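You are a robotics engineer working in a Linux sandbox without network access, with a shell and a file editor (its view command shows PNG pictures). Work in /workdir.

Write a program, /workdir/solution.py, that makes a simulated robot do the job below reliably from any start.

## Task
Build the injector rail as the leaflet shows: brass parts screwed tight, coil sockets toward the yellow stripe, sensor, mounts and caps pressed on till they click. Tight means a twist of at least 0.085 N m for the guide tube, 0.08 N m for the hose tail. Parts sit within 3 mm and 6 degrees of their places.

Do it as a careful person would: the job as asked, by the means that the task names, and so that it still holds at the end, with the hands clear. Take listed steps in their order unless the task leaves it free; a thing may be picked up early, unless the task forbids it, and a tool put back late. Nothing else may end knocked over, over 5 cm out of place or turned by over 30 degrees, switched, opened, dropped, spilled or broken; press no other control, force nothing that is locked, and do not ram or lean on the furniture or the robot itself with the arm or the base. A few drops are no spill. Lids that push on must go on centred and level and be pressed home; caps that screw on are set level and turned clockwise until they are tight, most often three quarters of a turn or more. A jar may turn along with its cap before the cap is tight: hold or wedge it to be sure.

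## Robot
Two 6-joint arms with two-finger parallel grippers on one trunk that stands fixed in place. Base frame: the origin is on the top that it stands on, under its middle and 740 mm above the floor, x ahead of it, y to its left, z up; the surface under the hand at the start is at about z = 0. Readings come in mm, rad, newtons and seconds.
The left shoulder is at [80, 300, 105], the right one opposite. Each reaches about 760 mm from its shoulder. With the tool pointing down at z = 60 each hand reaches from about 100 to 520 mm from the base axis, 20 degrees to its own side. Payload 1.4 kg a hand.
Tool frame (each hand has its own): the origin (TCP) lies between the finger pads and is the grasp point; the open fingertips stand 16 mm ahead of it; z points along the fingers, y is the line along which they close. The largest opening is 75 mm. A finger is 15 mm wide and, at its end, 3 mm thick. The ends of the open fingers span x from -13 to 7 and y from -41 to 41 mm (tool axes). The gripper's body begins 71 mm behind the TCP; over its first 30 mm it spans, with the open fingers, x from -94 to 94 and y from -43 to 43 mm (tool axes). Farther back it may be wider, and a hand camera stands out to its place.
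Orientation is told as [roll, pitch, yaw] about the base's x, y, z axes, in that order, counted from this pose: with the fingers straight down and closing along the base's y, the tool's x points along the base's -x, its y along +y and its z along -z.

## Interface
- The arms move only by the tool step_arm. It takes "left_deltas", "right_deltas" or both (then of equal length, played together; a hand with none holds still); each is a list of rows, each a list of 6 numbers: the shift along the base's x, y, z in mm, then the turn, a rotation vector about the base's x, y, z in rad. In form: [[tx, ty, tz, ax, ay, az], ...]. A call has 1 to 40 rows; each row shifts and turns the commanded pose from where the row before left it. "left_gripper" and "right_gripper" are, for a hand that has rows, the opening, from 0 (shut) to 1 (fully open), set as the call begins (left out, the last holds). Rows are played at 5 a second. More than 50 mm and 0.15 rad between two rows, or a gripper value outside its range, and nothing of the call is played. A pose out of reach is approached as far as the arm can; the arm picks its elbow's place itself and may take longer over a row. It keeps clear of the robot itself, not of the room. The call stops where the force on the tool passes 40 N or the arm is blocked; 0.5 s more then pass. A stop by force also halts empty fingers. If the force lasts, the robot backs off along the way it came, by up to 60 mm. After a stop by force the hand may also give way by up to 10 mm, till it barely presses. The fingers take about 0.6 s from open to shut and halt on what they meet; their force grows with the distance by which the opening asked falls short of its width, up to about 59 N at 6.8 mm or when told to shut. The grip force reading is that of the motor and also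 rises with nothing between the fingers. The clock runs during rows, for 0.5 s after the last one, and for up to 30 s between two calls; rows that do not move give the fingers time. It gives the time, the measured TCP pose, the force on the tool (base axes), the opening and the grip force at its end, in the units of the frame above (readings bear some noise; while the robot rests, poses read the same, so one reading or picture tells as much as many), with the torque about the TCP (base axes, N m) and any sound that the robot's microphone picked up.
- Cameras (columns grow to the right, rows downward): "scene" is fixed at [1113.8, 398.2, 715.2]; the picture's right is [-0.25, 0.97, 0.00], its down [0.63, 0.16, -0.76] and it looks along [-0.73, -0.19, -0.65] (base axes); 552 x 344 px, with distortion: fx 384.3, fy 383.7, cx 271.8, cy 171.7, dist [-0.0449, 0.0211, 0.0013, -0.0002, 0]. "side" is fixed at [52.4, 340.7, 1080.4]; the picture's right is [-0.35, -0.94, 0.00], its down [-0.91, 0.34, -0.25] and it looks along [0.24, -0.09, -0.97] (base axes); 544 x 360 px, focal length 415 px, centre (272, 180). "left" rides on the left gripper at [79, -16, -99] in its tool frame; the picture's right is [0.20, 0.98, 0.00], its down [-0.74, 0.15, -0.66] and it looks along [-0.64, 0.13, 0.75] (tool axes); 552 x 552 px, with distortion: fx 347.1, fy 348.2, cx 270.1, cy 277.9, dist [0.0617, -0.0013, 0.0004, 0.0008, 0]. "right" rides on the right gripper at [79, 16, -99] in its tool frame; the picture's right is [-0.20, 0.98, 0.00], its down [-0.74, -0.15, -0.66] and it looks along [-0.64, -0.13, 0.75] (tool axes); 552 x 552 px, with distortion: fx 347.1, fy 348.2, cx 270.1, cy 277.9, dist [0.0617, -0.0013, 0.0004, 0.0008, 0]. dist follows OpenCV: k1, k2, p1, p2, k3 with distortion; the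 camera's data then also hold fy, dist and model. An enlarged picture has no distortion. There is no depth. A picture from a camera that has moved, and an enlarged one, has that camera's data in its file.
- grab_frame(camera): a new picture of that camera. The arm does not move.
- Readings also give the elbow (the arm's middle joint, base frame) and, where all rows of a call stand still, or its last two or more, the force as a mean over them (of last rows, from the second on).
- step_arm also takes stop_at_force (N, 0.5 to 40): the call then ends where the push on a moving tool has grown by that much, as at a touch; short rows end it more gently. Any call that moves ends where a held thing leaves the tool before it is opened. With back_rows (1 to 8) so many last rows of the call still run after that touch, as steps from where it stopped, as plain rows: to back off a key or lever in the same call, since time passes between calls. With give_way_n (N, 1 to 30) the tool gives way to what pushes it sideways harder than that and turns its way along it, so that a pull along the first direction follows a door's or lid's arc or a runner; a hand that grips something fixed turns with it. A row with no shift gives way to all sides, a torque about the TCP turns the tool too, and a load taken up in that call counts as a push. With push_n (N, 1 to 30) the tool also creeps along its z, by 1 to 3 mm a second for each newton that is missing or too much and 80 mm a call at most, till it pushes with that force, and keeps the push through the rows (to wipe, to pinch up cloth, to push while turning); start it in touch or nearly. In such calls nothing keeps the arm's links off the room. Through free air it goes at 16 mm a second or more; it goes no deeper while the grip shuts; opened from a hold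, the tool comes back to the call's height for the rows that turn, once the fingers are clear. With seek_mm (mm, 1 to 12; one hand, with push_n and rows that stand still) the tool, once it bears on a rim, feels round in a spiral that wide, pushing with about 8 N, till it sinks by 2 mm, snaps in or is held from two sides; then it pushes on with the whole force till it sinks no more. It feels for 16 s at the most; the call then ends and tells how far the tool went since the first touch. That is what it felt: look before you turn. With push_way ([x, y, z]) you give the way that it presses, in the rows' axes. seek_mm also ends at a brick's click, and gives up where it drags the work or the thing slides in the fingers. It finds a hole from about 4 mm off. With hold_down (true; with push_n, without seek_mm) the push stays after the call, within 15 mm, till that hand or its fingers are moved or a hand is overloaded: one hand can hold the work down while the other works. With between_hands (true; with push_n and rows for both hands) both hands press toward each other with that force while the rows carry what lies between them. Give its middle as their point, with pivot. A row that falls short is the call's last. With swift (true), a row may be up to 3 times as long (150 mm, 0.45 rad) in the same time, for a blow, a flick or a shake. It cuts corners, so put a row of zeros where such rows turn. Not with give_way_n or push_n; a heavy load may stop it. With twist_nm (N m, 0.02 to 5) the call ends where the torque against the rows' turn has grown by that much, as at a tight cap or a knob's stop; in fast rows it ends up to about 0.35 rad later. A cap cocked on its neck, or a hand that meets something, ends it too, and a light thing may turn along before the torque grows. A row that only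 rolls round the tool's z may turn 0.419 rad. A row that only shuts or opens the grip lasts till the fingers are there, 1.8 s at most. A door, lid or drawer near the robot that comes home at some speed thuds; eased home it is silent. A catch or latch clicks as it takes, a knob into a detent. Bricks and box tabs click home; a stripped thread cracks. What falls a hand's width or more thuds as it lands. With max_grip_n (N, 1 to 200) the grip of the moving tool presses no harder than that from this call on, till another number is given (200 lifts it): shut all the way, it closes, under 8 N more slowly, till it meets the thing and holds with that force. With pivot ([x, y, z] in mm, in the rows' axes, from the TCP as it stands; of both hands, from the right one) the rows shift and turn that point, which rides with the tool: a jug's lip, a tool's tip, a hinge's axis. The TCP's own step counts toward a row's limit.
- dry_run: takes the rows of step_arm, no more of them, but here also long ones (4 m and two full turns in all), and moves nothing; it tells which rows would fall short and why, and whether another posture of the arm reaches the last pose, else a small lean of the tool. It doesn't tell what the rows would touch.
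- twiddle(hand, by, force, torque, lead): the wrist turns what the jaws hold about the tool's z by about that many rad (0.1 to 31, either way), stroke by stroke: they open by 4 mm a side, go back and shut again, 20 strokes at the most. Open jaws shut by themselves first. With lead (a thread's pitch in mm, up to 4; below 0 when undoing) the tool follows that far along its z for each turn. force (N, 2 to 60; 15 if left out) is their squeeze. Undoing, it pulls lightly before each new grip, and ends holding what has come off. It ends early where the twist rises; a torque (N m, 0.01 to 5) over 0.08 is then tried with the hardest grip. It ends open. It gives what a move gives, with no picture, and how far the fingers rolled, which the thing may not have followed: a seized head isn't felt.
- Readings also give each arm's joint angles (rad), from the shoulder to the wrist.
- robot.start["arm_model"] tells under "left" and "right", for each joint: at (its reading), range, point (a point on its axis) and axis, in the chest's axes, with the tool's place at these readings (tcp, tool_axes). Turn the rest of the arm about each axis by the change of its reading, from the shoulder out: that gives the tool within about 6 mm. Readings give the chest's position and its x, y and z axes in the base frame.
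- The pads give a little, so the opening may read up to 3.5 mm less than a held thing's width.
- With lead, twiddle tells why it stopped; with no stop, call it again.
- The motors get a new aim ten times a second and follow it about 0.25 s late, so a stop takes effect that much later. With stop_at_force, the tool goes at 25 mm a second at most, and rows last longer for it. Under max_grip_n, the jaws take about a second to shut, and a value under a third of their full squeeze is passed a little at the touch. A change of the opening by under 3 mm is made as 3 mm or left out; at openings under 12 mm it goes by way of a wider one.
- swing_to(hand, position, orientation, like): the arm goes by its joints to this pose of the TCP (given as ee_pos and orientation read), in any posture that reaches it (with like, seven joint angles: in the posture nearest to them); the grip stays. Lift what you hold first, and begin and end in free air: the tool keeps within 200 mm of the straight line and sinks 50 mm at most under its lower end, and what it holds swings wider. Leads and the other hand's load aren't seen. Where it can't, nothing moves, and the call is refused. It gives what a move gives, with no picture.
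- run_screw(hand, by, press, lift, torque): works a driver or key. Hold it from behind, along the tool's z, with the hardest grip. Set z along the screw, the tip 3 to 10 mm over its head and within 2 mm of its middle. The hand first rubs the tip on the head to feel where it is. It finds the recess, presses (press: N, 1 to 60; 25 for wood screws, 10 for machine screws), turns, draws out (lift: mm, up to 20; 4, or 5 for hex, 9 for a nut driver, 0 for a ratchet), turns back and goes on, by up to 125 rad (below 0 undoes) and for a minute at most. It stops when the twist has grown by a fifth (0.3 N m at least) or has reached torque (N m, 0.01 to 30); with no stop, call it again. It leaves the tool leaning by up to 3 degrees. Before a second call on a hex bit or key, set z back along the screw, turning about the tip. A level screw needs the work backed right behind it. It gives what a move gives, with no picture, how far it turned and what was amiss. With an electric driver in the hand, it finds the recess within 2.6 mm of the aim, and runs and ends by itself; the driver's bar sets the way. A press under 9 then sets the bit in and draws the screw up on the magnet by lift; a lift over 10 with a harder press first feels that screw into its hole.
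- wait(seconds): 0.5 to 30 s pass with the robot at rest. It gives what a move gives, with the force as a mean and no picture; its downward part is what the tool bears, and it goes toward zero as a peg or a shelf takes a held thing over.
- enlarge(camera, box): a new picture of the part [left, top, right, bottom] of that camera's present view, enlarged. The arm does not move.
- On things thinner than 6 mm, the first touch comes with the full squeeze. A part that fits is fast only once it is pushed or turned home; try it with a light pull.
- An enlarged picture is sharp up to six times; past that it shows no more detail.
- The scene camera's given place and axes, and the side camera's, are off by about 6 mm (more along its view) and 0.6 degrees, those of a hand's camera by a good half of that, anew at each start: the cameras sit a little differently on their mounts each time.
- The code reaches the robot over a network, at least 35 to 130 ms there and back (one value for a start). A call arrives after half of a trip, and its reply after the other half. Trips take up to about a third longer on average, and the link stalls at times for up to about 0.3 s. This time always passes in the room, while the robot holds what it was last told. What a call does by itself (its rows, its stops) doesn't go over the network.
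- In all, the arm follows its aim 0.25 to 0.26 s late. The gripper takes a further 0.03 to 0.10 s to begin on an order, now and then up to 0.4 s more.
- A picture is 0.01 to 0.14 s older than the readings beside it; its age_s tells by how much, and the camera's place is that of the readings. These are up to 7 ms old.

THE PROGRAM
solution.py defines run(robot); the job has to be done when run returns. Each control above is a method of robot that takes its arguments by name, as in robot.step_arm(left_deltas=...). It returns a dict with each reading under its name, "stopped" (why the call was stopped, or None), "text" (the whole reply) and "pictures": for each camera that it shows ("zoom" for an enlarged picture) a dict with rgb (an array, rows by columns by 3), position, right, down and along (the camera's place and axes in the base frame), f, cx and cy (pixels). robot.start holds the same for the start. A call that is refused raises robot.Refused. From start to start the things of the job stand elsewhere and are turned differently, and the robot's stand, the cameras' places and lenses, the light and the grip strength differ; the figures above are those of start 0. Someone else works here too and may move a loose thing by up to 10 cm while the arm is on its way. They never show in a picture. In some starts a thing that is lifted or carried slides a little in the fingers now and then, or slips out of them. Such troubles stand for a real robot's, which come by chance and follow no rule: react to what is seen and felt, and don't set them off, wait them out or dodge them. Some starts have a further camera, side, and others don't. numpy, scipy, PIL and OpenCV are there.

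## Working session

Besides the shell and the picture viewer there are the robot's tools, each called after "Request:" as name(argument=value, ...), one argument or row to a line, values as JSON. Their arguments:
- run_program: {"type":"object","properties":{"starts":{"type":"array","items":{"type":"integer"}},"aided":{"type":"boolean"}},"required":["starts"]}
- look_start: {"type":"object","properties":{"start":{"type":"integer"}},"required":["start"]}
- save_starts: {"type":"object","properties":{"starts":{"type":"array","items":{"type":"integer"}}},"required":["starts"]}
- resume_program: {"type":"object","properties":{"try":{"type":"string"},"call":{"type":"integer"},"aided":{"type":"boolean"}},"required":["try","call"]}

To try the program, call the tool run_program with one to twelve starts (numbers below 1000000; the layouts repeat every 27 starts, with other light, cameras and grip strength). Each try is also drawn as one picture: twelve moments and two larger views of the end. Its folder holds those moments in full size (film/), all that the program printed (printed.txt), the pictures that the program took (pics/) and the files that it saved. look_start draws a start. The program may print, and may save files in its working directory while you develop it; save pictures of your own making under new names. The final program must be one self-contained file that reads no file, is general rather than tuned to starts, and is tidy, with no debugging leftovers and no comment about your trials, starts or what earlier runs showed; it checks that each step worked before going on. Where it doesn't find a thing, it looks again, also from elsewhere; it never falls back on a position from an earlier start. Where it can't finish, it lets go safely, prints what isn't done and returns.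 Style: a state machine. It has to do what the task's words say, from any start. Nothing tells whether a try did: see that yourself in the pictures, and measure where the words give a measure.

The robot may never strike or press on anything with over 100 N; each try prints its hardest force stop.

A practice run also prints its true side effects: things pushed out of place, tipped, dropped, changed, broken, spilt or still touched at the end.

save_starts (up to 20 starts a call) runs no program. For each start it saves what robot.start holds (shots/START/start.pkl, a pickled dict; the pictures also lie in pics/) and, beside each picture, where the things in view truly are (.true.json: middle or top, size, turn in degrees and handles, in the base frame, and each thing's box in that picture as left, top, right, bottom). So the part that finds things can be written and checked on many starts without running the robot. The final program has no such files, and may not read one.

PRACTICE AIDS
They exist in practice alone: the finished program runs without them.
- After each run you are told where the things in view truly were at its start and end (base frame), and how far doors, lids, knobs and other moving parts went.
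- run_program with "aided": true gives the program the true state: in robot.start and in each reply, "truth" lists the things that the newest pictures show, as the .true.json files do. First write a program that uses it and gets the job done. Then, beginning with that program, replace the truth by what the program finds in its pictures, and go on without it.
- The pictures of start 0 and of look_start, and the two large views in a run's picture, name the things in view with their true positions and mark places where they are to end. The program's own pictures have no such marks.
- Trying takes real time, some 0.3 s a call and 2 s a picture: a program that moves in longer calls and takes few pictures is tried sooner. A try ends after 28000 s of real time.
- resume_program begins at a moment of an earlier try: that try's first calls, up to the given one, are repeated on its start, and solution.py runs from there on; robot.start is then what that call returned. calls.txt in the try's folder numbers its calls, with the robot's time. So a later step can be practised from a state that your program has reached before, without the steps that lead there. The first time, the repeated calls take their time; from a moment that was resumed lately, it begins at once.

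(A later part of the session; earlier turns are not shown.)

```bash
cd /workdir && cat src/j_job.py
```

```text
# ------------------------------------------------------------------- the job

MOST_EFFORT = 80
THREAD = 8 * math.pi
TIGHT_TWIST = 0.1
PROOF_TURN = 30 * DEG
PRESS_FORCES = (10, 16, 21, 26, 31, 34)
LEANS = np.array([0, 10, 20, 28, 36, 44]) * DEG


def widest_sweep(yaws):
    """The first yaw and the span of the longest unbroken run in some yaws that go clockwise in steps of 5 degrees."""
    runs = itertools.groupby(enumerate(yaws), lambda pair: round(pair[1] / 5 / DEG + pair[0]) % 72)
    run = max((list(run) for _, run in runs), key=len)
    return run[0][1], (len(run) - 1) * 5 * DEG


class Job:
    """The state machine. Each state is a method that returns the next state."""

    def __init__(self, robot):
        self.robot, self.calibration = robot, Calibration(robot.start)
        self.arms = [Arm(robot, hand, self.calibration) for hand in HANDS]
        self.bench = Bench(self.calibration, self.arms)
        self.eyes = Eyes(self.bench)
        self.slot = self.part = self.planner = self.move = self.nudge = None
        self.held = self.aimed = self.taken_at = self.hover = None
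        self.offset, self.slant, self.reviews, self.mishaps = np.eye(4), pose(DOWN), 0, []

    def run(self):
        state = self.start
        while state:
            try:
                state = state()
            except Exception as trouble:
                print("Trouble:", trouble)
                state = {self.put_back: self.back_off, self.back_off: self.get_bearings, self.finish: None}.get(
                    state, self.put_back)

    # Helpers

    def use(self, arm):
        for other in self.arms:
            if other is not arm and not other.parked:
                self.eyes.travel(other, park_posture(other.hand))
                other.parked = True
        self.arm = arm or self.arm
        return arm

    def spend(self, effort):
        """Counts the work on the present slot, so that it can't go on for ever."""
        self.slot.effort += effort
        if self.slot.effort > MOST_EFFORT:
            raise Trouble("too many attempts at the " + self.slot.kind.name)

    def wake(self, arm):
        """Gets an arm ready that has not worked yet, and takes in what it sees."""
        arm.awake, bench, first = True, self.bench, not self.calibration.x.any()
        views = self.eyes.survey(self.use(arm))
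        if first and not find_rail(views, self.calibration):
            arm.follow([arm.q, park_posture(arm.hand)])
            arm.parked = True
            return
        if first:
            bench.find_leaflet(views)
        else:
            for view in sorted(views, key=lambda view: -rail_marks_shown(view, self.calibration)):
                sight_rail(view, self.calibration)
        views += self.eyes.calibrate(arm)
        if first or bench.leaflet is None:
            bench.find_leaflet(views)
        if first or arm.calibrated:
            bench.update([bench.prepare(view) for view in views])

    def inspect(self, point):
        """Looks at a place from near by, with the arm that suits best. Gives whether that could be done."""
        for arm in sorted(self.arms, key=lambda arm: norm(arm.shoulder - point) - 200 * (arm is self.arm)):
            if arm.calibrated and self.eyes.go_to_see(self.use(arm), point, self.slot.viewpoints):
                self.bench.update([self.eyes.look(arm)[0]])
                return True
        return False

    def has_lead(self):
        return any(part.kind is self.slot.kind and part.score > 0.42 and part.setbacks < 2 for part in self.bench.parts)

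    def clicked(self):
        return any(arm.snapped for arm in self.arms)

    def carry(self, T):
        self.eyes.travel(self.arm, self.arm.solve(T, 0), load=load_balls(self.part.kind, self.held))
        self.must_hold()

    def must_hold(self):
        if abs(self.arm.width + 1 - grip_width(self.part.kind, self.move.grasp.held)) > 4:
            raise Trouble("the %s is not held as it should be" % self.part.kind.name)

    def measure_hold(self, view=None):
        """Looks at how the part sits in the fingers. Gives how far that is from the plan, in mm and degrees."""
        held = self.eyes.held_part(self.arm, self.part.kind, self.held, view)
        self.held = self.held if held is None else held
        return norm((self.held - self.move.held)[:3, 3]), angle(self.held[:3, 2], self.move.held[:3, 2]) / DEG

    def tool_for(self, height=0.0):
        """The tool's pose that brings the held part to some height over its target."""
        spin = 0 if self.part.kind is COIL else heading(inv(self.held) @ self.move.held)
        return inv(self.offset) @ shift(z=height) @ self.move.target @ inv(self.held @ pose(rz(spin)))

    def foot(self):
        return (self.offset @ self.arm.pose @ self.held)[:3, 3]

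    def sink(self):
        """Lowers the held part with a light push for as long as it goes down. Gives the height of its foot."""
        height = self.foot()[2]
        for count in range(7):
            self.arm.push(3, rows=7)
            self.must_hold()
            before, height = height, self.foot()[2]
            if height < self.slot.rest or count and before - height < 0.6:
                break
        return height

    def correct_offset(self, others=()):
        """Looks at the rail, to learn what error the calibration has left in this posture. Gives the view."""
        view, rail = self.eyes.look(self.arm, others)
        if rail is not None:
            self.offset = inv(rail.pose) @ inv(view.camera)
        return view

    def over(self, yaw, z):
        """The pose of a tool that stands over the slot at some height, and then leans about its fingers."""
        return pose(rz(yaw), apply(inv(self.offset), (*self.slot.pose[:2, 3], z))) @ self.slant

    def postures_over(self, arm, z, width):
        """The yaws at which a tool can stand over the slot, as {yaw: posture}, clockwise in order."""
        space = Space(arm, self.bench.blocks(arm, [self.slot]), width)
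        free = []
        for yaw in np.arange(0, 360, 5) * DEG:
            q, above = arm.solve(self.over(yaw, z), 0.1), arm.solve(self.over(yaw, z + 30), 0.02)
            if (q is not None and above is not None and above[2] > STRAIGHT_ELBOW and space.room(q) > 0.5
                    and not self.bench.is_barred(self.over(yaw, z))):
                free.append((yaw, q))
        return dict(sorted(free, key=lambda pair: -pair[1][5]))

    def free_yaws(self, z, width, merit=bool):
        """Chooses the arm for the part in the slot, and the least lean whose yaws merit a 1. Gives the postures."""
        options, reach, self.offset = [], shift(z=-PAD if width else -16), np.eye(4)
        arms = sorted((arm for arm in self.arms if arm.calibrated),
                      key=lambda arm: (self.slot.worked_by.count(arm) // 2, arm is not self.arm))
        for lean, arm in itertools.product(LEANS, arms):
            self.slant = reach @ pose(ry(-lean) @ DOWN) @ reach
            postures = self.postures_over(arm, z, width)
            if postures:
                options.append((-merit(list(postures)), arm, self.slant, postures))
                if options[-1][0] <= -1:
                    break
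        if not options:
            raise Trouble("no room over the " + self.slot.kind.name)
        _, arm, self.slant, postures = cheapest(options)
        self.slot.worked_by.append(self.use(arm))
        return postures

    def permits(self, arm, T, out=np.eye(4)):
        """Whether the robot lets an arm into a pose and out of it by some shift. If not, the pose is barred."""
        postures = [arm.solve(T, 0), arm.solve(out @ T, 0)]
        if all(q is not None and (guard_room(q, arm.hand) >= 60 or arm.is_allowed(q)) for q in postures):
            return True
        self.bench.barred_poses.append(T)
        return False

    def come_down(self, yaw, z, width):
        arm = self.arm
        if not self.permits(arm, self.over(yaw, z), shift(z=30)):
            raise Trouble("the arm may not go over the " + self.slot.kind.name)
        self.eyes.travel(arm, arm.solve(self.over(yaw, z + 30), 0), width)
        arm.settle(self.over(yaw, z + 30), 2.0, tries=2)
        self.correct_offset()
        arm.slide(self.over(yaw, z + 22), 8)
        arm.slide(self.over(yaw, z), 8)
        if arm.settle(self.over(yaw, z), 1.0, tries=3) > 3 and arm.settle(self.over(yaw, z), 1.5, tries=4) > 5:
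            raise Trouble("the hand didn't get to the " + self.slot.kind.name)

    def arc(self, first, last, z):
        yaws = np.linspace(first, last, math.ceil(abs(last - first) / 0.135) + 2)[1:]
        return [self.arm.aim_at(self.over(yaw, z)) for yaw in yaws]

    def stroke(self, first, sweep, z, width, pushing=False, **options):
        """Grips the part in the slot, turns it clockwise, lets go and turns back. Gives the turn and any stop."""
        arm = self.arm
        arm.settle(self.over(first, z), 1.0, tries=3)
        arm.grip(0)
        if arm.width < 2 * self.slot.kind.radius - 5:
            raise Trouble("the fingers missed the " + self.slot.kind.name)
        aims = self.arc(first, first - sweep, z)
        stopped = arm.push(2, aims, **options) if pushing else arm.play(aims, **options)
        turned = sweep / 2 + wrap(first - sweep / 2 - heading(arm.pose[:3, :3] @ DOWN))
        arm.grip(width)
        arm.play(self.arc(first - turned, first, z))
        return turned, stopped

    # States

    def start(self):
        for arm in self.arms:
            arm.follow([arm.q, np.array([arm.q[0], -0.1, 1.45, 1.45, 0, 0])], 0)
        self.arms[1].follow([self.arms[1].q, park_posture("right")])
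        self.arms[1].parked = True
        return self.get_bearings

    def get_bearings(self):
        if any(arm.calibrated for arm in self.arms):
            return self.choose_slot
        asleep = [arm for arm in self.arms if not arm.awake]
        if not asleep:
            print("The rail was not found.")
            return self.finish
        self.wake(asleep[0])
        return self.get_bearings

    def choose_slot(self):
        for self.slot in self.bench.slots:
            slot = self.slot
            if not slot.done and slot.effort <= MOST_EFFORT and (slot.needs is None or slot.needs.done):
                return self.check if slot.filled else self.find
        return self.review if self.reviews < 1 else self.finish

    def find(self):
        while self.mishaps:
            self.inspect(self.mishaps.pop())
        parts = [part for part in self.bench.parts if part.kind is self.slot.kind and part.setbacks < 4]
        if not parts:
            return self.search
        self.spend(0.3)
        part = max(parts, key=lambda part: 3 * min(part.score, 0.5) - part.setbacks - norm(part.centre) / 2000)
        part.setbacks += 1
        if not self.inspect(part.centre):
            self.part = part
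            return self.plan if part.score > 0.5 else self.find
        part = next((other for other in self.bench.parts if other.kind is part.kind and overlap(other, part)), part)
        self.part = self.eyes.loose_part(self.arm, part)
        if self.part is None:
            self.bench.dismissed.append(part)
            return self.find
        return self.find if part.kind is COIL and self.part.clarity < CLEAR and part.setbacks < 2 else self.plan

    def search(self):
        self.spend(5)
        bench, kind = self.bench, self.slot.kind
        bench.parts = [part for part in bench.parts if part.kind.paint != kind.paint]
        bench.fallen.add(kind)
        self.slot.searches += 1
        if self.slot.searches % 2 == 0:
            return self.comb
        if self.slot.searches > 1:
            bench.dismissed = bench.dismissed[1::2]
        for arm in sorted(self.arms, key=lambda arm: arm is not self.arm):
            if not arm.awake:
                self.wake(arm)
            elif arm.calibrated:
                bench.update([bench.prepare(view) for view in self.eyes.survey(self.use(arm))])
            if self.has_lead() and self.slot.searches == 1:
                return self.find
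        for part in in_holder(kind):
            bench.enter(part)
        return self.find

    def comb(self):
        spots = self.slot.unseen or self.bench.lookouts()
        while spots and not self.has_lead():
            spots.sort(key=lambda spot: -norm(spot - self.arm.pose[:3, 3]))
            self.inspect(spots.pop())
        self.slot.unseen = spots
        return self.find

    def plan(self):
        self.spend(0.5)
        ready = [arm for arm in self.arms if arm.calibrated]
        groups = [ready] + [self.arms] * any(not arm.awake for arm in self.arms)
        for daring, group in itertools.product((False, True), groups):
            self.planner = Planner(self.bench, group, self.part, self.slot, daring)
            self.move = self.planner.next_move()
            if self.move:
                return self.approach
        return self.reach_behind

    def reach_behind(self):
        self.spend(0.5)
        self.nudge = self.planner.nudge()
        if self.nudge is None:
            return self.make_way
        arm, T, way = self.nudge
        self.part.setbacks = 0
        if not arm.awake:
            self.wake(arm)
            return self.find
        if not (self.permits(arm, T, shift(z=RAKE_HOVER)) and self.permits(arm, T, shift(*way))):
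            return self.reach_behind
        self.eyes.travel(self.use(arm), arm.solve(shift(z=RAKE_HOVER) @ T, 0), 0)
        return self.draw_nearer

    def make_way(self):
        other = self.planner.hindrance()
        if other is None:
            raise Trouble("no way to take the " + self.part.kind.name)
        self.part, self.planner = other, Planner(self.bench, self.planner.arms, other, self.slot, True)
        return self.reach_behind

    def draw_nearer(self):
        self.spend(1)
        part, (arm, T, way), correction = self.part, self.nudge, np.zeros(3)
        self.bench.failed_poses.append(T)
        hover = shift(z=RAKE_HOVER) @ T
        for _ in range(5):
            arm.settle(shift(*correction) @ hover, 2.0, tries=3)
            seen = displacement(self.eyes.zoom(arm, part.centre, 60), part)
            if seen is None or arm.solve(shift(*seen) @ T, -0.05) is None:
                return self.find
            if norm((arm.pose - hover)[:2, 3] - seen[:2]) < 2:
                break
            correction += 0.7 * (seen - correction)
        arm.push(2, rows=18)
        arm.play(between(arm.command, shift(*way @ arm.base[:3, :3]) @ arm.command, 4, 1))
        self.bench.enter(Part(part.kind, part.stance, shift(*way) @ part.place, 0.45, 900))
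        self.bench.fallen.add(part.kind)
        self.mishaps.append(part.centre + way / 4)
        arm.rise(PICK_HOVER)
        return self.find

    def approach(self):
        arm, grasp, part = self.move.arm, self.move.grasp, self.part
        if not arm.awake:
            self.wake(arm)
            part.setbacks = 0
            return self.find
        self.aimed, out = part.place @ grasp.tool, shift(z=PICK_HOVER)
        if not (self.permits(arm, self.aimed, out) and self.permits(arm, self.move.goal)):
            return self.plan
        self.eyes.travel(self.use(arm), arm.solve(out @ self.aimed, 0), self.move.opening)
        self.part = self.eyes.loose_part(arm, part)
        if self.part is None:
            self.bench.failed_poses.append(self.aimed)
            return self.find if self.inspect(part.centre) else self.search
        place = self.part.place if directed(part.kind, part.stance) else pose(part.place[:3, :3], self.part.place[:3, 3])
        if (self.part.stance != part.stance or abs(heading(inv(part.place) @ place)) > 20 * DEG
                or not self.planner.still_suits(self.move, place)):
            return self.plan
        self.aimed = self.taken_at = place @ grasp.tool
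        self.hover = out @ self.taken_at
        return self.pick

    def pick(self):
        arm, T = self.arm, self.taken_at
        near = T @ small(0.75 * gap(T, self.hover))
        arm.slide(near)
        arm.settle(near, 2.0, tries=2)
        arm.slide(T, 8)
        if arm.settle(T, 1.0, tries=3) > 3 and arm.settle(T, 1.5, tries=4) > 6:
            raise Trouble("the hand didn't get to the " + self.part.kind.name)
        self.held, self.offset = centred(self.part.kind, inv(arm.pose) @ self.part.pose), np.eye(4)
        arm.grip(0)
        self.bench.forget(self.part)
        self.must_hold()
        arm.slide(self.hover, 10)
        if arm.pose[2, 3] < T[2, 3] + 10:
            raise Trouble("what the fingers hold doesn't come loose")
        self.must_hold()
        self.measure_hold()
        return self.aim

    def aim(self):
        move = self.planner.amend(self.move, self.held)
        if move is None:
            raise Trouble("the %s sits badly in the fingers" % self.part.kind.name)
        self.move, self.aimed = move, move.goal
        return self.align if move.into else self.set_down

    def set_down(self):
        arm, move, self.offset = self.arm, self.move, np.eye(4)
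        self.carry(self.tool_for(PICK_HOVER))
        mm, degrees = self.measure_hold()
        if mm > 2.5 or degrees > 3:
            self.spend(1)
            return self.aim
        arm.slide(self.tool_for(6), 10)
        arm.slide(self.tool_for(), 3)
        arm.settle(self.tool_for(), 1.0, tries=2)
        arm.grip(release_width(self.part.kind, move))
        self.bench.enter(move.result)
        self.part, self.held, self.aimed = move.result, None, None
        arm.rise(PICK_HOVER)
        return self.plan

    def align(self):
        arm, slot, kind = self.arm, self.slot, self.slot.kind
        entry = slot.entry - slot.pose[2, 3]
        self.carry(self.tool_for(entry + 2 * SEAT_HOVER + 4))
        arm.slide(self.tool_for(entry + SEAT_HOVER), 6)
        for _ in range(4):
            self.must_hold()
            view = self.correct_offset([(kind.model, arm.pose @ self.held)])
            mm, degrees = self.measure_hold(None if kind is COIL else view)
            if mm > 5 or degrees > 6:
                self.spend(1)
                arm.rise(15)
                return self.aim
            miss = norm(self.foot()[:2] - slot.pose[:2, 3])
            arm.slide(self.tool_for(entry + SEAT_HOVER - 3), 4)
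            arm.settle(self.tool_for(entry + SEAT_HOVER - 3), 0.5, self.held[:3, 3], 5)
            if miss < 2.5:
                break
        self.must_hold()
        return self.insert

    def insert(self):
        arm, slot = self.arm, self.slot
        for each in self.arms:
            each.snapped = False
        if self.sink() > slot.rest + 1.3:
            found = arm.push(6, rows=3, seek_mm=4)
            high = self.sink() > slot.rest + 1.3 + slot.misses + 2 * (slot.fastening == "screw")
            astray = not found and norm(self.foot()[:2] - slot.pose[:2, 3]) > 4.5
            if (high or astray) and not arm.snapped:
                arm.rise(slot.entry + SEAT_HOVER - self.foot()[2])
                slot.misses += 1
                self.spend(4)
                if slot.misses % 4 == 0:
                    raise Trouble("the %s doesn't go in as it is held" % slot.kind.name)
                return self.align
        slot.filled, slot.fast, slot.seen = True, arm.snapped, shift(z=slot.rest - slot.pose[2, 3]) @ slot.pose
        return self.let_go

    def let_go(self):
        arm = self.arm
        arm.slide(arm.pose, 5)
        arm.grip(grip_width(self.slot.kind, self.held) + LET_GO)
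        self.held = self.aimed = None
        arm.rise(45)
        return self.check

    def check(self):
        slot = self.slot
        self.spend(1)
        seen = self.eyes.seated_part(self.arm, slot) if norm(self.arm.pose[:3, 3] - slot.pose[:3, 3]) < 120 else None
        for _ in range(2):
            if seen is None and self.inspect(slot.pose[:3, 3] + 10 * UP):
                seen = self.eyes.seated_part(self.arm, slot)
        if seen is None:
            slot.filled = False
            self.bench.fallen.add(slot.kind)
            raise Trouble("the %s is not in its place" % slot.kind.name)
        slot.seen, d = seen, gap(slot.pose, seen)
        if slot.fastening == "screw" and not (slot.fast and d[2] < 2):
            return self.screw
        if slot.fastening == "press" and not (slot.fast and d[2] < 3):
            return self.press
        if slot.kind is COIL and abs(d[5]) > 2.5 * DEG:
            return self.turn_coil
        slot.done = True
        return self.choose_slot

    def screw(self):
        slot, kind = self.slot, self.slot.kind
        self.spend(5)
        width, z = 2 * kind.radius + 11, slot.pose[2, 3] + kind.grips[-1] + PAD + 3
        first, sweep = widest_sweep(list(self.free_yaws(z, width, lambda yaws: widest_sweep(yaws)[1] / 1.2)))
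        left = THREAD + 0.3
        self.come_down(first, z, width)
        for count in range(math.ceil(THREAD / max(sweep, 1.0)) + 6):
            turned, stopped = self.stroke(first, min(sweep, left), z, width, count == 0, twist_nm=TIGHT_TWIST)
            left -= turned
            if stopped or left < 0.2:
                before = self.eyes.seated_part(self.arm, slot)
                self.stroke(first, PROOF_TURN, z, width)
                after = self.eyes.seated_part(self.arm, slot)
                slot.fast = (before is not None and after is not None
                             and abs(wrap(6 * (heading(after) - heading(before)))) < 6 * 12 * DEG)
                if slot.fast:
                    break
                left = max(left - PROOF_TURN, 1.6)
        self.arm.rise(40)
        return self.check

    def press(self):
        slot, kind = self.slot, self.slot.kind
        self.spend(5)
        gripping, slot.presses = slot.presses % 3 == 1, slot.presses + 1
        width, z = (2 * kind.radius + 11, kind.grips[-1] + PAD) if gripping else (0, kind.length + 16 + 4)
        z += slot.seen[2, 3]
        postures, arm = self.free_yaws(z, width), self.arm
        yaw = min(postures, key=lambda yaw: 2 * abs(postures[yaw][5]) + abs(postures[yaw][5] - arm.q[5]))
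        self.come_down(yaw, z, width)
        if gripping:
            arm.grip(0)
        else:
            arm.push(4, rows=4)
        q = arm.read_q
        for force in PRESS_FORCES:
            if self.clicked() or arm.bear_down(q, force):
                break
        slot.firm_presses += arm.reading[arm.hand + "_contact_force"][2] > 25
        slot.fast = self.clicked() or slot.firm_presses > 3
        arm.bear_down(q, 0)
        arm.grip(width)
        arm.rise(35)
        return self.check

    def turn_coil(self):
        slot = self.slot
        self.spend(3)
        width, z = 2 * COIL.radius + LET_GO, slot.seen[2, 3] + COIL.grips[-1] + PAD
        error = wrap(heading(slot.seen) - heading(slot.pose))
        postures = self.free_yaws(z, width, lambda yaws: np.abs(np.cos(np.array(yaws) - error)).max() + 0.1)
        yaw = min(postures, key=lambda yaw: abs(math.sin(yaw - error)) + 0.01 * abs(postures[yaw][5]))
        self.come_down(yaw, z, width)
        self.arm.grip(0)
        error += wrap(yaw - heading(self.arm.pose[:3, :3] @ DOWN))
        self.arm.play(self.arc(yaw, yaw - error, z))
        self.arm.grip(width)
        self.arm.rise(45)
        return self.check

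    def put_back(self):
        arm = self.arm
        if self.slot is not None:
            self.slot.effort += 2
        if self.aimed is not None:
            self.bench.failed_poses.append(self.aimed)
        if self.held is not None:
            self.bench.fallen.add(self.part.kind)
            if arm.width > 4:
                if norm((arm.pose - self.taken_at)[:3, 3]) > PICK_HOVER + 15:
                    arm.rise(20)
                    self.eyes.travel(arm, arm.solve(self.hover, 0), load=load_balls(self.part.kind, self.held))
                arm.slide(self.taken_at, 6)
        return self.back_off

    def back_off(self):
        arm = self.arm
        if self.held is not None:
            self.bench.enter(self.part)
            self.mishaps.append(arm.pose[:3, 3] * [1, 1, 0])
        self.held = self.aimed = None
        if arm.reading[arm.hand + "_gripper_force"] > 5 and arm.width > 4:
            arm.grip(min(arm.width + 12, FULL_WIDTH))
        if self.hover is not None and norm((arm.pose - self.taken_at)[:3, 3]) < PICK_HOVER - 10:
            arm.slide(self.hover, 10)
        elif arm.pose[2, 3] < 130:
            arm.rise(35)
        return self.get_bearings

    def review(self):
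        self.reviews += 1
        for slot in self.bench.slots:
            if slot.done and slot.kind is COIL:
                slot.done, slot.effort = False, MOST_EFFORT / 2
        return self.choose_slot

    def finish(self):
        for slot in self.bench.slots:
            if not slot.done:
                print("Not done: the %s at %+d mm along the rail" % (slot.kind.name, slot.pose[1, 3]))
        self.use(None)


def run(robot):
    Job(robot).run()
```

```bash
cd /workdir && cat src/g_bench.py src/i_eyes.py
```

```text
# --------------------------------------------------------------------- bench

BENCH_HALF_WIDTH, BENCH_DEPTH = 520.0, (-350.0, 450.0)
FLOORS = {"brass": 0.1, "blue": 0.12, "green": 0.1, "orange": 0.04, "black": 0.25, "steel": 0.012}
LEAST_SCORE = {"brass": 0.4, "blue": 0.4, "green": 0.35, "orange": 0.35, "black": 0.45, "steel": 0.3}


class Bench:
    """What is known to be where, in the rail's frame."""

    def __init__(self, calibration, arms):
        self.calibration, self.arms = calibration, arms
        self.slots, self.parts, self.leaflet = assembly(), [], None
        self.failed_poses, self.barred_poses, self.dismissed, self.fallen = [], [], [], set()

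    def is_barred(self, T):
        return any(likeness(T, other) > 0.7 for other in self.barred_poses)

    def fitted(self, without=()):
        return [(slot.kind.model, slot.seen) for slot in self.slots if slot.filled and slot not in without]

    def fixtures(self, without=()):
        return [(RAIL, np.eye(4)), (HOLDER, np.eye(4)), *self.fitted(without)]

    def robot_blocks(self):
        stand = self.calibration.stand()
        uprights = MAST + [(*arm_base(hand)[:2], 48, 140) for hand in HANDS]
        return [block(stand, (x, x), (y, y), (0, top), radius) for x, y, radius, top in uprights]

    def parked_balls(self, arm):
        q = park_posture(arm.hand)
        balls = np.concatenate([link_balls(q, arm.hand), [(*apply(forward(q, arm.hand), (-20, 0, -70)), 110)]])
        return np.column_stack([apply(arm.base, balls[:, :3]), balls[:, 3]])

    def tall_blocks(self, arm):
        """The robot with its other arm parked, the leaflet and the neighbours' benches."""
        blocks = self.robot_blocks()
        for other in self.arms:
            if other is not arm:
                blocks += [pillar(x, y, r, z + r, z - r) for x, y, z, r in self.parked_balls(other)]
        if self.leaflet is None:
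            blocks.append(block(np.eye(4), (170, 500), (-330, 330), (0, 280)))
        else:
            blocks.append(block(self.leaflet @ pose(ry(28 * DEG)), (2, 18), (-214, 214), (0, 305)))
            blocks.append(block(self.leaflet, (90, 200), (-150, 150), (0, 160)))
        for side in (1, -1):
            beyond = sorted((side * BENCH_HALF_WIDTH, side * 1200))
            blocks += [block(np.eye(4), (-150, 0), beyond, (0, 90)), block(np.eye(4), (0, 500), beyond, (0, 290))]
        return blocks

    def blocks(self, arm, without=()):
        things = self.fixtures(without) + [(part.kind.model, part.pose) for part in self.parts if part not in without]
        return self.tall_blocks(arm) + [b for model, T in things for b in blocks_of(model, T)]

    def prepare(self, view):
        """Gives a view its camera's pose, and marks where it shows the open table."""
        view.camera = self.calibration.camera(view)
        things = [(RAIL, np.eye(4)), *self.fitted()] + ([] if self.leaflet is None else [(LEAFLET, self.leaflet)])
        solids = [apply(T, corners) for model, T in things for corners in model.corners]
        for T, half, radius in self.robot_blocks():
            solids.append(apply(inv(T), rod("", radius, -half[2], half[2], sides=12)[1]))
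        view.open = view.valid & ~view.cover(solids, inv(view.camera), round(view.f / 170))
        return view

    def find_leaflet(self, views):
        self.leaflet = None
        place = Plan([self.prepare(view) for view in views]).leaflet()
        if place is not None:
            steps = itertools.product(range(-8, 17, 3), range(-48, 49, 3), np.arange(-3, 4, 1.5) * DEG)
            self.leaflet = max((place @ flat(*step) for step in steps), key=lambda T: leaflet_fit(views, T)) @ shift(-4)

    def guises(self, paint):
        """The kinds and stances in which loose parts of some paint may still be found."""
        return [(kind, stance) for kind in KINDS for stance in kind.stances
                if kind.paint == paint and (stance not in kind.rare or kind in self.fallen)
                and any(slot.kind is kind and not slot.filled for slot in self.slots)]

    def within_reach(self, point):
        behind_leaflet = self.leaflet is not None and abs(apply(inv(self.leaflet), point) - (260, 0, 0)).max() < 215
        return (abs(point[1]) < BENCH_HALF_WIDTH - 15 and BENCH_DEPTH[0] < point[0] < BENCH_DEPTH[1] and not behind_leaflet
                and apply(inv(self.calibration.stand()), point)[0] > -50
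                and min(norm(point - arm.shoulder) for arm in self.arms) < 820)

    def lookouts(self):
        """Places all over the bench, so that close views of them show all of it."""
        points = np.array([(x, y, 10.0) for x in range(-260, 401, 150) for y in range(-425, 426, 170)])
        room = distances(self.tall_blocks(self.arms[0]), points)
        return [point for point in points[room > 10] if self.within_reach(point)]

    def detect(self, views):
        """The parts that some views show."""
        plan, found = Plan(views), []
        for paint, floor in FLOORS.items():
            points = [np.array([x, y, 0.0]) for x, y in plan.peaks(paint, floor)] if self.guises(paint) else []
            points = [point for point in points if self.within_reach(point) and not (
                paint in ("steel", "black") and distances(blocks_of(HOLDER, np.eye(4)), point[None])[0] < 5)]
            doubtful = [part for part in found if part.kind is CAP and part.score < 0.7]
            free = (point for point in points if all(
                norm(part.centre[:2] - point[:2]) > part.kind.radius + 11 for part in found if part not in doubtful))
            for point in itertools.islice(free, 45):
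                part = identify(views, point, self.guises(paint))
                if part and part.score > LEAST_SCORE[paint]:
                    rivals = [other for other in found if overlap(part, other)]
                    if all(other in doubtful and outranks(part, other) for other in rivals):
                        found = [other for other in found if other not in rivals] + [part]
        return found

    def update(self, views):
        """Takes in what some views show: parts that have come, moved or gone."""
        found = self.detect(views)
        for known in list(self.parts):
            guises = [guise for guise in self.guises(known.kind.paint) if guise[0] is known.kind]
            if not guises:
                self.forget(known)
            elif not any(part.kind is known.kind and overlap(known, part) for part in found):
                again = identify(views, known.place[:3, 3], guises)
                if again and again.score < 0.45 * known.score and again.seen_from < known.seen_from + 130:
                    self.forget(known)
        for part in found:
            if all(outranks(part, known) for known in self.parts if overlap(known, part)):
                self.enter(part)

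    def enter(self, part):
        """Notes a part in place of those that were thought to be there."""
        mistakes = sum(other.kind is part.kind and norm(other.centre - part.centre) < 16 for other in self.dismissed)
        part.setbacks = max(part.setbacks, 2 * mistakes)
        for known in self.parts:
            if overlap(known, part):
                self.forget(known)
                part.setbacks = max(part.setbacks, known.setbacks * (known.kind is part.kind))
        self.parts.append(part)

    def forget(self, part):
        self.parts = [other for other in self.parts if other is not part]

    def free_spots(self, arms, toward, without):
        """A few places on the table with room around them, in easy reach of some arms, the best first."""
        points = np.array([(x, y, 2.0) for x in range(-240, 241, 20) for y in range(-420, 421, 20)])
        plates = [block(arm.base @ shift(*arm_base(arm.hand)[:2]), (-40, 40), (-105, 105), (0, 4)) for arm in self.arms]
        room = distances(self.blocks(arms[0], without), points)
        score = np.minimum(room, 85) - np.linalg.norm(points[:, :2] - toward[:2], axis=1) / 14
        score -= np.maximum(150 - distances(self.tall_blocks(arms[0]), points + 140 * UP), 0) * 0.5
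        score[(room < 35) | (distances(plates, points) < 30)] = -np.inf
        for arm in arms:
            reach = np.linalg.norm(points[:, :2] - arm.shoulder[:2], axis=1)
            score -= np.maximum(np.abs(reach - 310) - 70, 0) * 0.7
        spots = []
        while len(spots) < 7 and score.max() > -100:
            spots.append(points[score.argmax(), :2])
            score[np.linalg.norm(points[:, :2] - spots[-1], axis=1) < 75] = -np.inf
        return spots


def outranks(new, old):
    """Whether a new sighting counts for more than another at its place. A plunger in the shade may pass for a cap."""
    if new.kind is old.kind:
        return new.seen_from < old.seen_from + 130
    return new.score - 0.12 * (new.kind is CAP) > old.score - 0.12 * (old.kind is CAP)


def overlap(a, b):
    """Whether two parts would stand in each other's room."""
    if norm(a.centre[:2] - b.centre[:2]) > 55:
        return False
    a, b = sorted((a, b), key=lambda part: part.kind.length)
    room = distances(blocks_of(b.kind.model, b.pose), np.array([(*a.centre[:2], b.centre[2])]))[0]
    return room < a.kind.radius + (3 if a.kind is PLUNGER and b.kind is not PLUNGER else -3)


# ------------------------------------------------------------------- looking

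BLANKET = block(np.eye(4), (-900, 900), (-900, 900), (0, 30))
SURVEY_SWINGS = {"left": np.arange(-1.0, 1.9, 0.4), "right": np.arange(1.0, -1.1, -0.4)}
HELD_SPREAD = spread((1.0, 0.5, 0.8), (0.7, 1.5, 1.0))
SLIPPED_SPREAD = spread((4.0, 0.7, 5.0), (1.0, 12.0, 2.0))


def survey_posture(hand, swing):
    return np.array([swing, -0.1, 1.45, 1.45, -0.45 * SIDE[hand], 1.57 * SIDE[hand]])


def park_posture(hand):
    return np.array([0.5 * SIDE[hand], -0.6, 1.9, 1.45, 0, 0])


class Eyes:
    """Takes the hand cameras where they can see, and measures things in their pictures."""

    def __init__(self, bench):
        self.bench, self.calibration = bench, bench.calibration

    def try_travel(self, arm, q, width=None, load=()):
        space = Space(arm, self.bench.blocks(arm) + [BLANKET], max(arm.width, width or 0), load)
        route = None if q is None else space.route(arm.q, q)
        if route:
            arm.parked = False
            arm.follow(route, width)
        return bool(route)

    def travel(self, arm, q, width=None, load=()):
        if not self.try_travel(arm, q, width, load):
            raise Trouble("no clear way for the arm")

    def view(self, arm, picture, masked=True):
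        view = View(picture, arm.hand, arm.read_q, arm.width, arm.table)
        if masked:
            view.hide_hand(self.calibration.mount(arm.hand), 4)
        view.camera = self.calibration.camera(view)
        return view

    def zoom(self, arm, point, span, masked=True):
        """An enlarged view of a ball around a point."""
        lens = arm.robot.start["pictures"][arm.hand]
        place = apply(inv(arm.pose @ self.calibration.mount(arm.hand)), point)
        size = np.array(lens["rgb"].shape[1::-1])
        half = int(np.clip(span * lens["f"] / place[2], size[0] / 11, size.min() / 2))
        centre = np.clip(place[:2] / place[2] * lens["f"] + [lens["cx"], lens["cy"]], half, size - half).astype(int)
        return self.view(arm, arm.picture([int(x) for x in (*(centre - half), *(centre + half))]), masked)

    def look(self, arm, others=()):
        """A view of the bench, and the rail's fit in it if it shows. others: (model, pose) of more things."""
        view = self.view(arm, arm.picture())
        things = [(model, inv(view.camera) @ T) for model, T in [*self.bench.fitted(), *others]]
        fit = sight_rail(view, self.calibration, things)
        return self.bench.prepare(view), fit

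    def viewpoints(self, arm, point, ranges):
        """Postures that show a point in the free half of the picture: (posture, angle from above, range)."""
        blocks, mount = self.bench.blocks(arm), self.calibration.mount(arm.hand)
        space, tall = Space(arm, blocks + [BLANKET], arm.width), self.bench.tall_blocks(arm)
        out = math.atan2(*(point - arm.shoulder)[1::-1])
        for tilt, lean, roll, distance in itertools.product((-20, -5, 10, 25, 40), (0, 22, -22, 44, -44),
                                                            (0, 35, -35, 70, -70, 105, -105), ranges):
            R = rz(out) @ ry(-tilt * DEG) @ rx(lean * DEG) @ rz(roll * DEG) @ DOWN
            ray = R @ mount[:3, :3] @ [0, -0.33, 0.944]
            q = arm.solve(pose(R, point - ray * distance - R @ mount[:3, 3]), 0.08) if ray[2] < -0.5 else None
            sight = point - np.outer(np.arange(30, distance, 20), ray)
            if q is not None and distances(tall, sight).min() > 15 and space.room(q) > 18:
                yield q, math.acos(-ray[2]), distance

    def go_to_see(self, arm, point, used):
        """Takes the camera near a point, a little aslant from above, unlike the postures in a list; adds to that."""
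        def cost(option):
            q, slant, distance = option
            sameness = sum(max(0.0, 1 - norm(q - other)) for other in used)
            return abs(slant - 32 * DEG) * 4 + distance / 120 + norm(q - arm.q) / 2 + sameness * 6
        for ranges in ((210, 270), (340, 420, 500)):
            for q, _, _ in sorted(self.viewpoints(arm, point, ranges), key=cost)[:3]:
                if self.try_travel(arm, q):
                    used.append(q)
                    return True
        return False

    def survey(self, arm):
        """Views of the table all around an arm, from high up."""
        shots, swings = [], SURVEY_SWINGS[arm.hand]
        for swing in swings if abs(arm.q[0] - swings[0]) < abs(arm.q[0] - swings[-1]) else swings[::-1]:
            q = survey_posture(arm.hand, swing)
            if not self.calibration.x.any():
                arm.parked = False
                arm.follow([arm.q, q], 0)
            elif not self.try_travel(arm, q, 0):
                continue
            shots.append((arm.picture(), arm.read_q, arm.width))
        shots = shots or [(arm.picture(), arm.read_q, arm.width)]
        if arm.table is None:
            arm.table = table_colour([picture for picture, _, _ in shots])
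        views = [View(picture, arm.hand, q, width, arm.table) for picture, q, width in shots]
        for view in views:
            view.hide_hand(self.calibration.mount(arm.hand), 6)
        return views

    def calibrate(self, arm, count=9):
        """Looks at the rail from postures that differ much, and from others if it shows too seldom. Gives the views."""
        views, fits = [], 0
        for end, ranges in ((70, (200, 290, 380)), (30, (290, 380)), (10, (250, 330, 420))):
            options = [q for y in (-end, end) for q, _, _ in self.viewpoints(arm, np.array([0, y, 20]), ranges)]
            chosen = [arm.q]
            while options and len(chosen) <= count:
                chosen.append(max(options, key=lambda q: min(norm((q - c) * [1, 1, 1, 1, 1, 0.6]) for c in chosen)))
            todo = chosen[1:]
            while todo:
                q = todo.pop(int(np.argmin([norm(q - arm.q) for q in todo])))
                if self.try_travel(arm, q):
                    view, fit = self.look(arm)
                    views.append(view)
                    fits += fit is not None
            arm.calibrated = fits >= 4
            if arm.calibrated:
                break
        return views

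    def loose_part(self, arm, part):
        """Looks closely at where a part should be, and notes what is there. Gives that if it is of the same kind."""
        view = self.zoom(arm, part.centre, 52)
        others = [(model, inv(view.camera) @ T) for model, T in self.bench.fixtures()]
        found = recognise(view, part, self.bench.guises(part.kind.paint), others)
        self.bench.forget(part)
        if found:
            found.setbacks = part.setbacks
            self.bench.enter(found)
        return found if found and found.kind is part.kind else None

    def held_part(self, arm, kind, held, view=None):
        """Measures a part's pose in the tool's frame, from where it should be; None if it isn't seen there."""
        if view is None:
            view = self.zoom(arm, apply(arm.pose @ held, (0, 0, kind.length / 2)), 36, masked=False)
        view.valid, to_camera, A = view.inside, inv(self.calibration.mount(arm.hand)), adjoint(inv(held))
        hand = [(Model([("unsure", corners) for corners in hand_solids(grip_width(kind, held))], spacing=500), to_camera)]
        fits = [Fit(view, kind.model, to_camera @ held, A @ covariance @ A.T, reach * view.f / 130, hand)
                for covariance, reach in ((HELD_SPREAD, 2.0), (SLIPPED_SPREAD, 7.0))]
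        fit = fits[1] if fits[1].support > fits[0].support + 0.08 else fits[0]
        return inv(to_camera) @ fit.pose if fit.support > 0.35 else None

    def seated_part(self, arm, slot):
        """Measures the pose of the part in a slot from where the hand is; None if it isn't seen there."""
        view, rail = self.look(arm)
        camera = view.camera if rail is None else inv(rail.pose)
        if slot.kind in (COIL, PLUNGER):
            view = self.zoom(arm, apply(slot.pose, (0, 0, 15)), 45)
        things = [(model, inv(camera) @ T) for model, T in self.bench.fixtures([slot])]
        yaws = range(0, 60, 12) if slot.fastening == "screw" else range(-24, 25, 12) if slot.kind is COIL else [0]
        reach = view.f / norm(slot.pose[:3, 3] - camera[:3, 3])
        guesses = [inv(camera) @ slot.pose @ pose(rz(yaw * DEG), (0, 0, z)) for z in range(0, 12, 2) for yaw in yaws]
        fits = [Fit(view, slot.kind.model, T, spread((0.6, 0.6, 2), (2, 2, 8)), 2 * reach, things)
                for T in sorted(guesses, key=lambda T: agreement(view, slot.kind.model, T, things))[-3:]]
        fit = max(fits, key=lambda fit: fit.support)
        return camera @ fit.pose if fit.support > 0.45 and fit.length > 12 else None
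```

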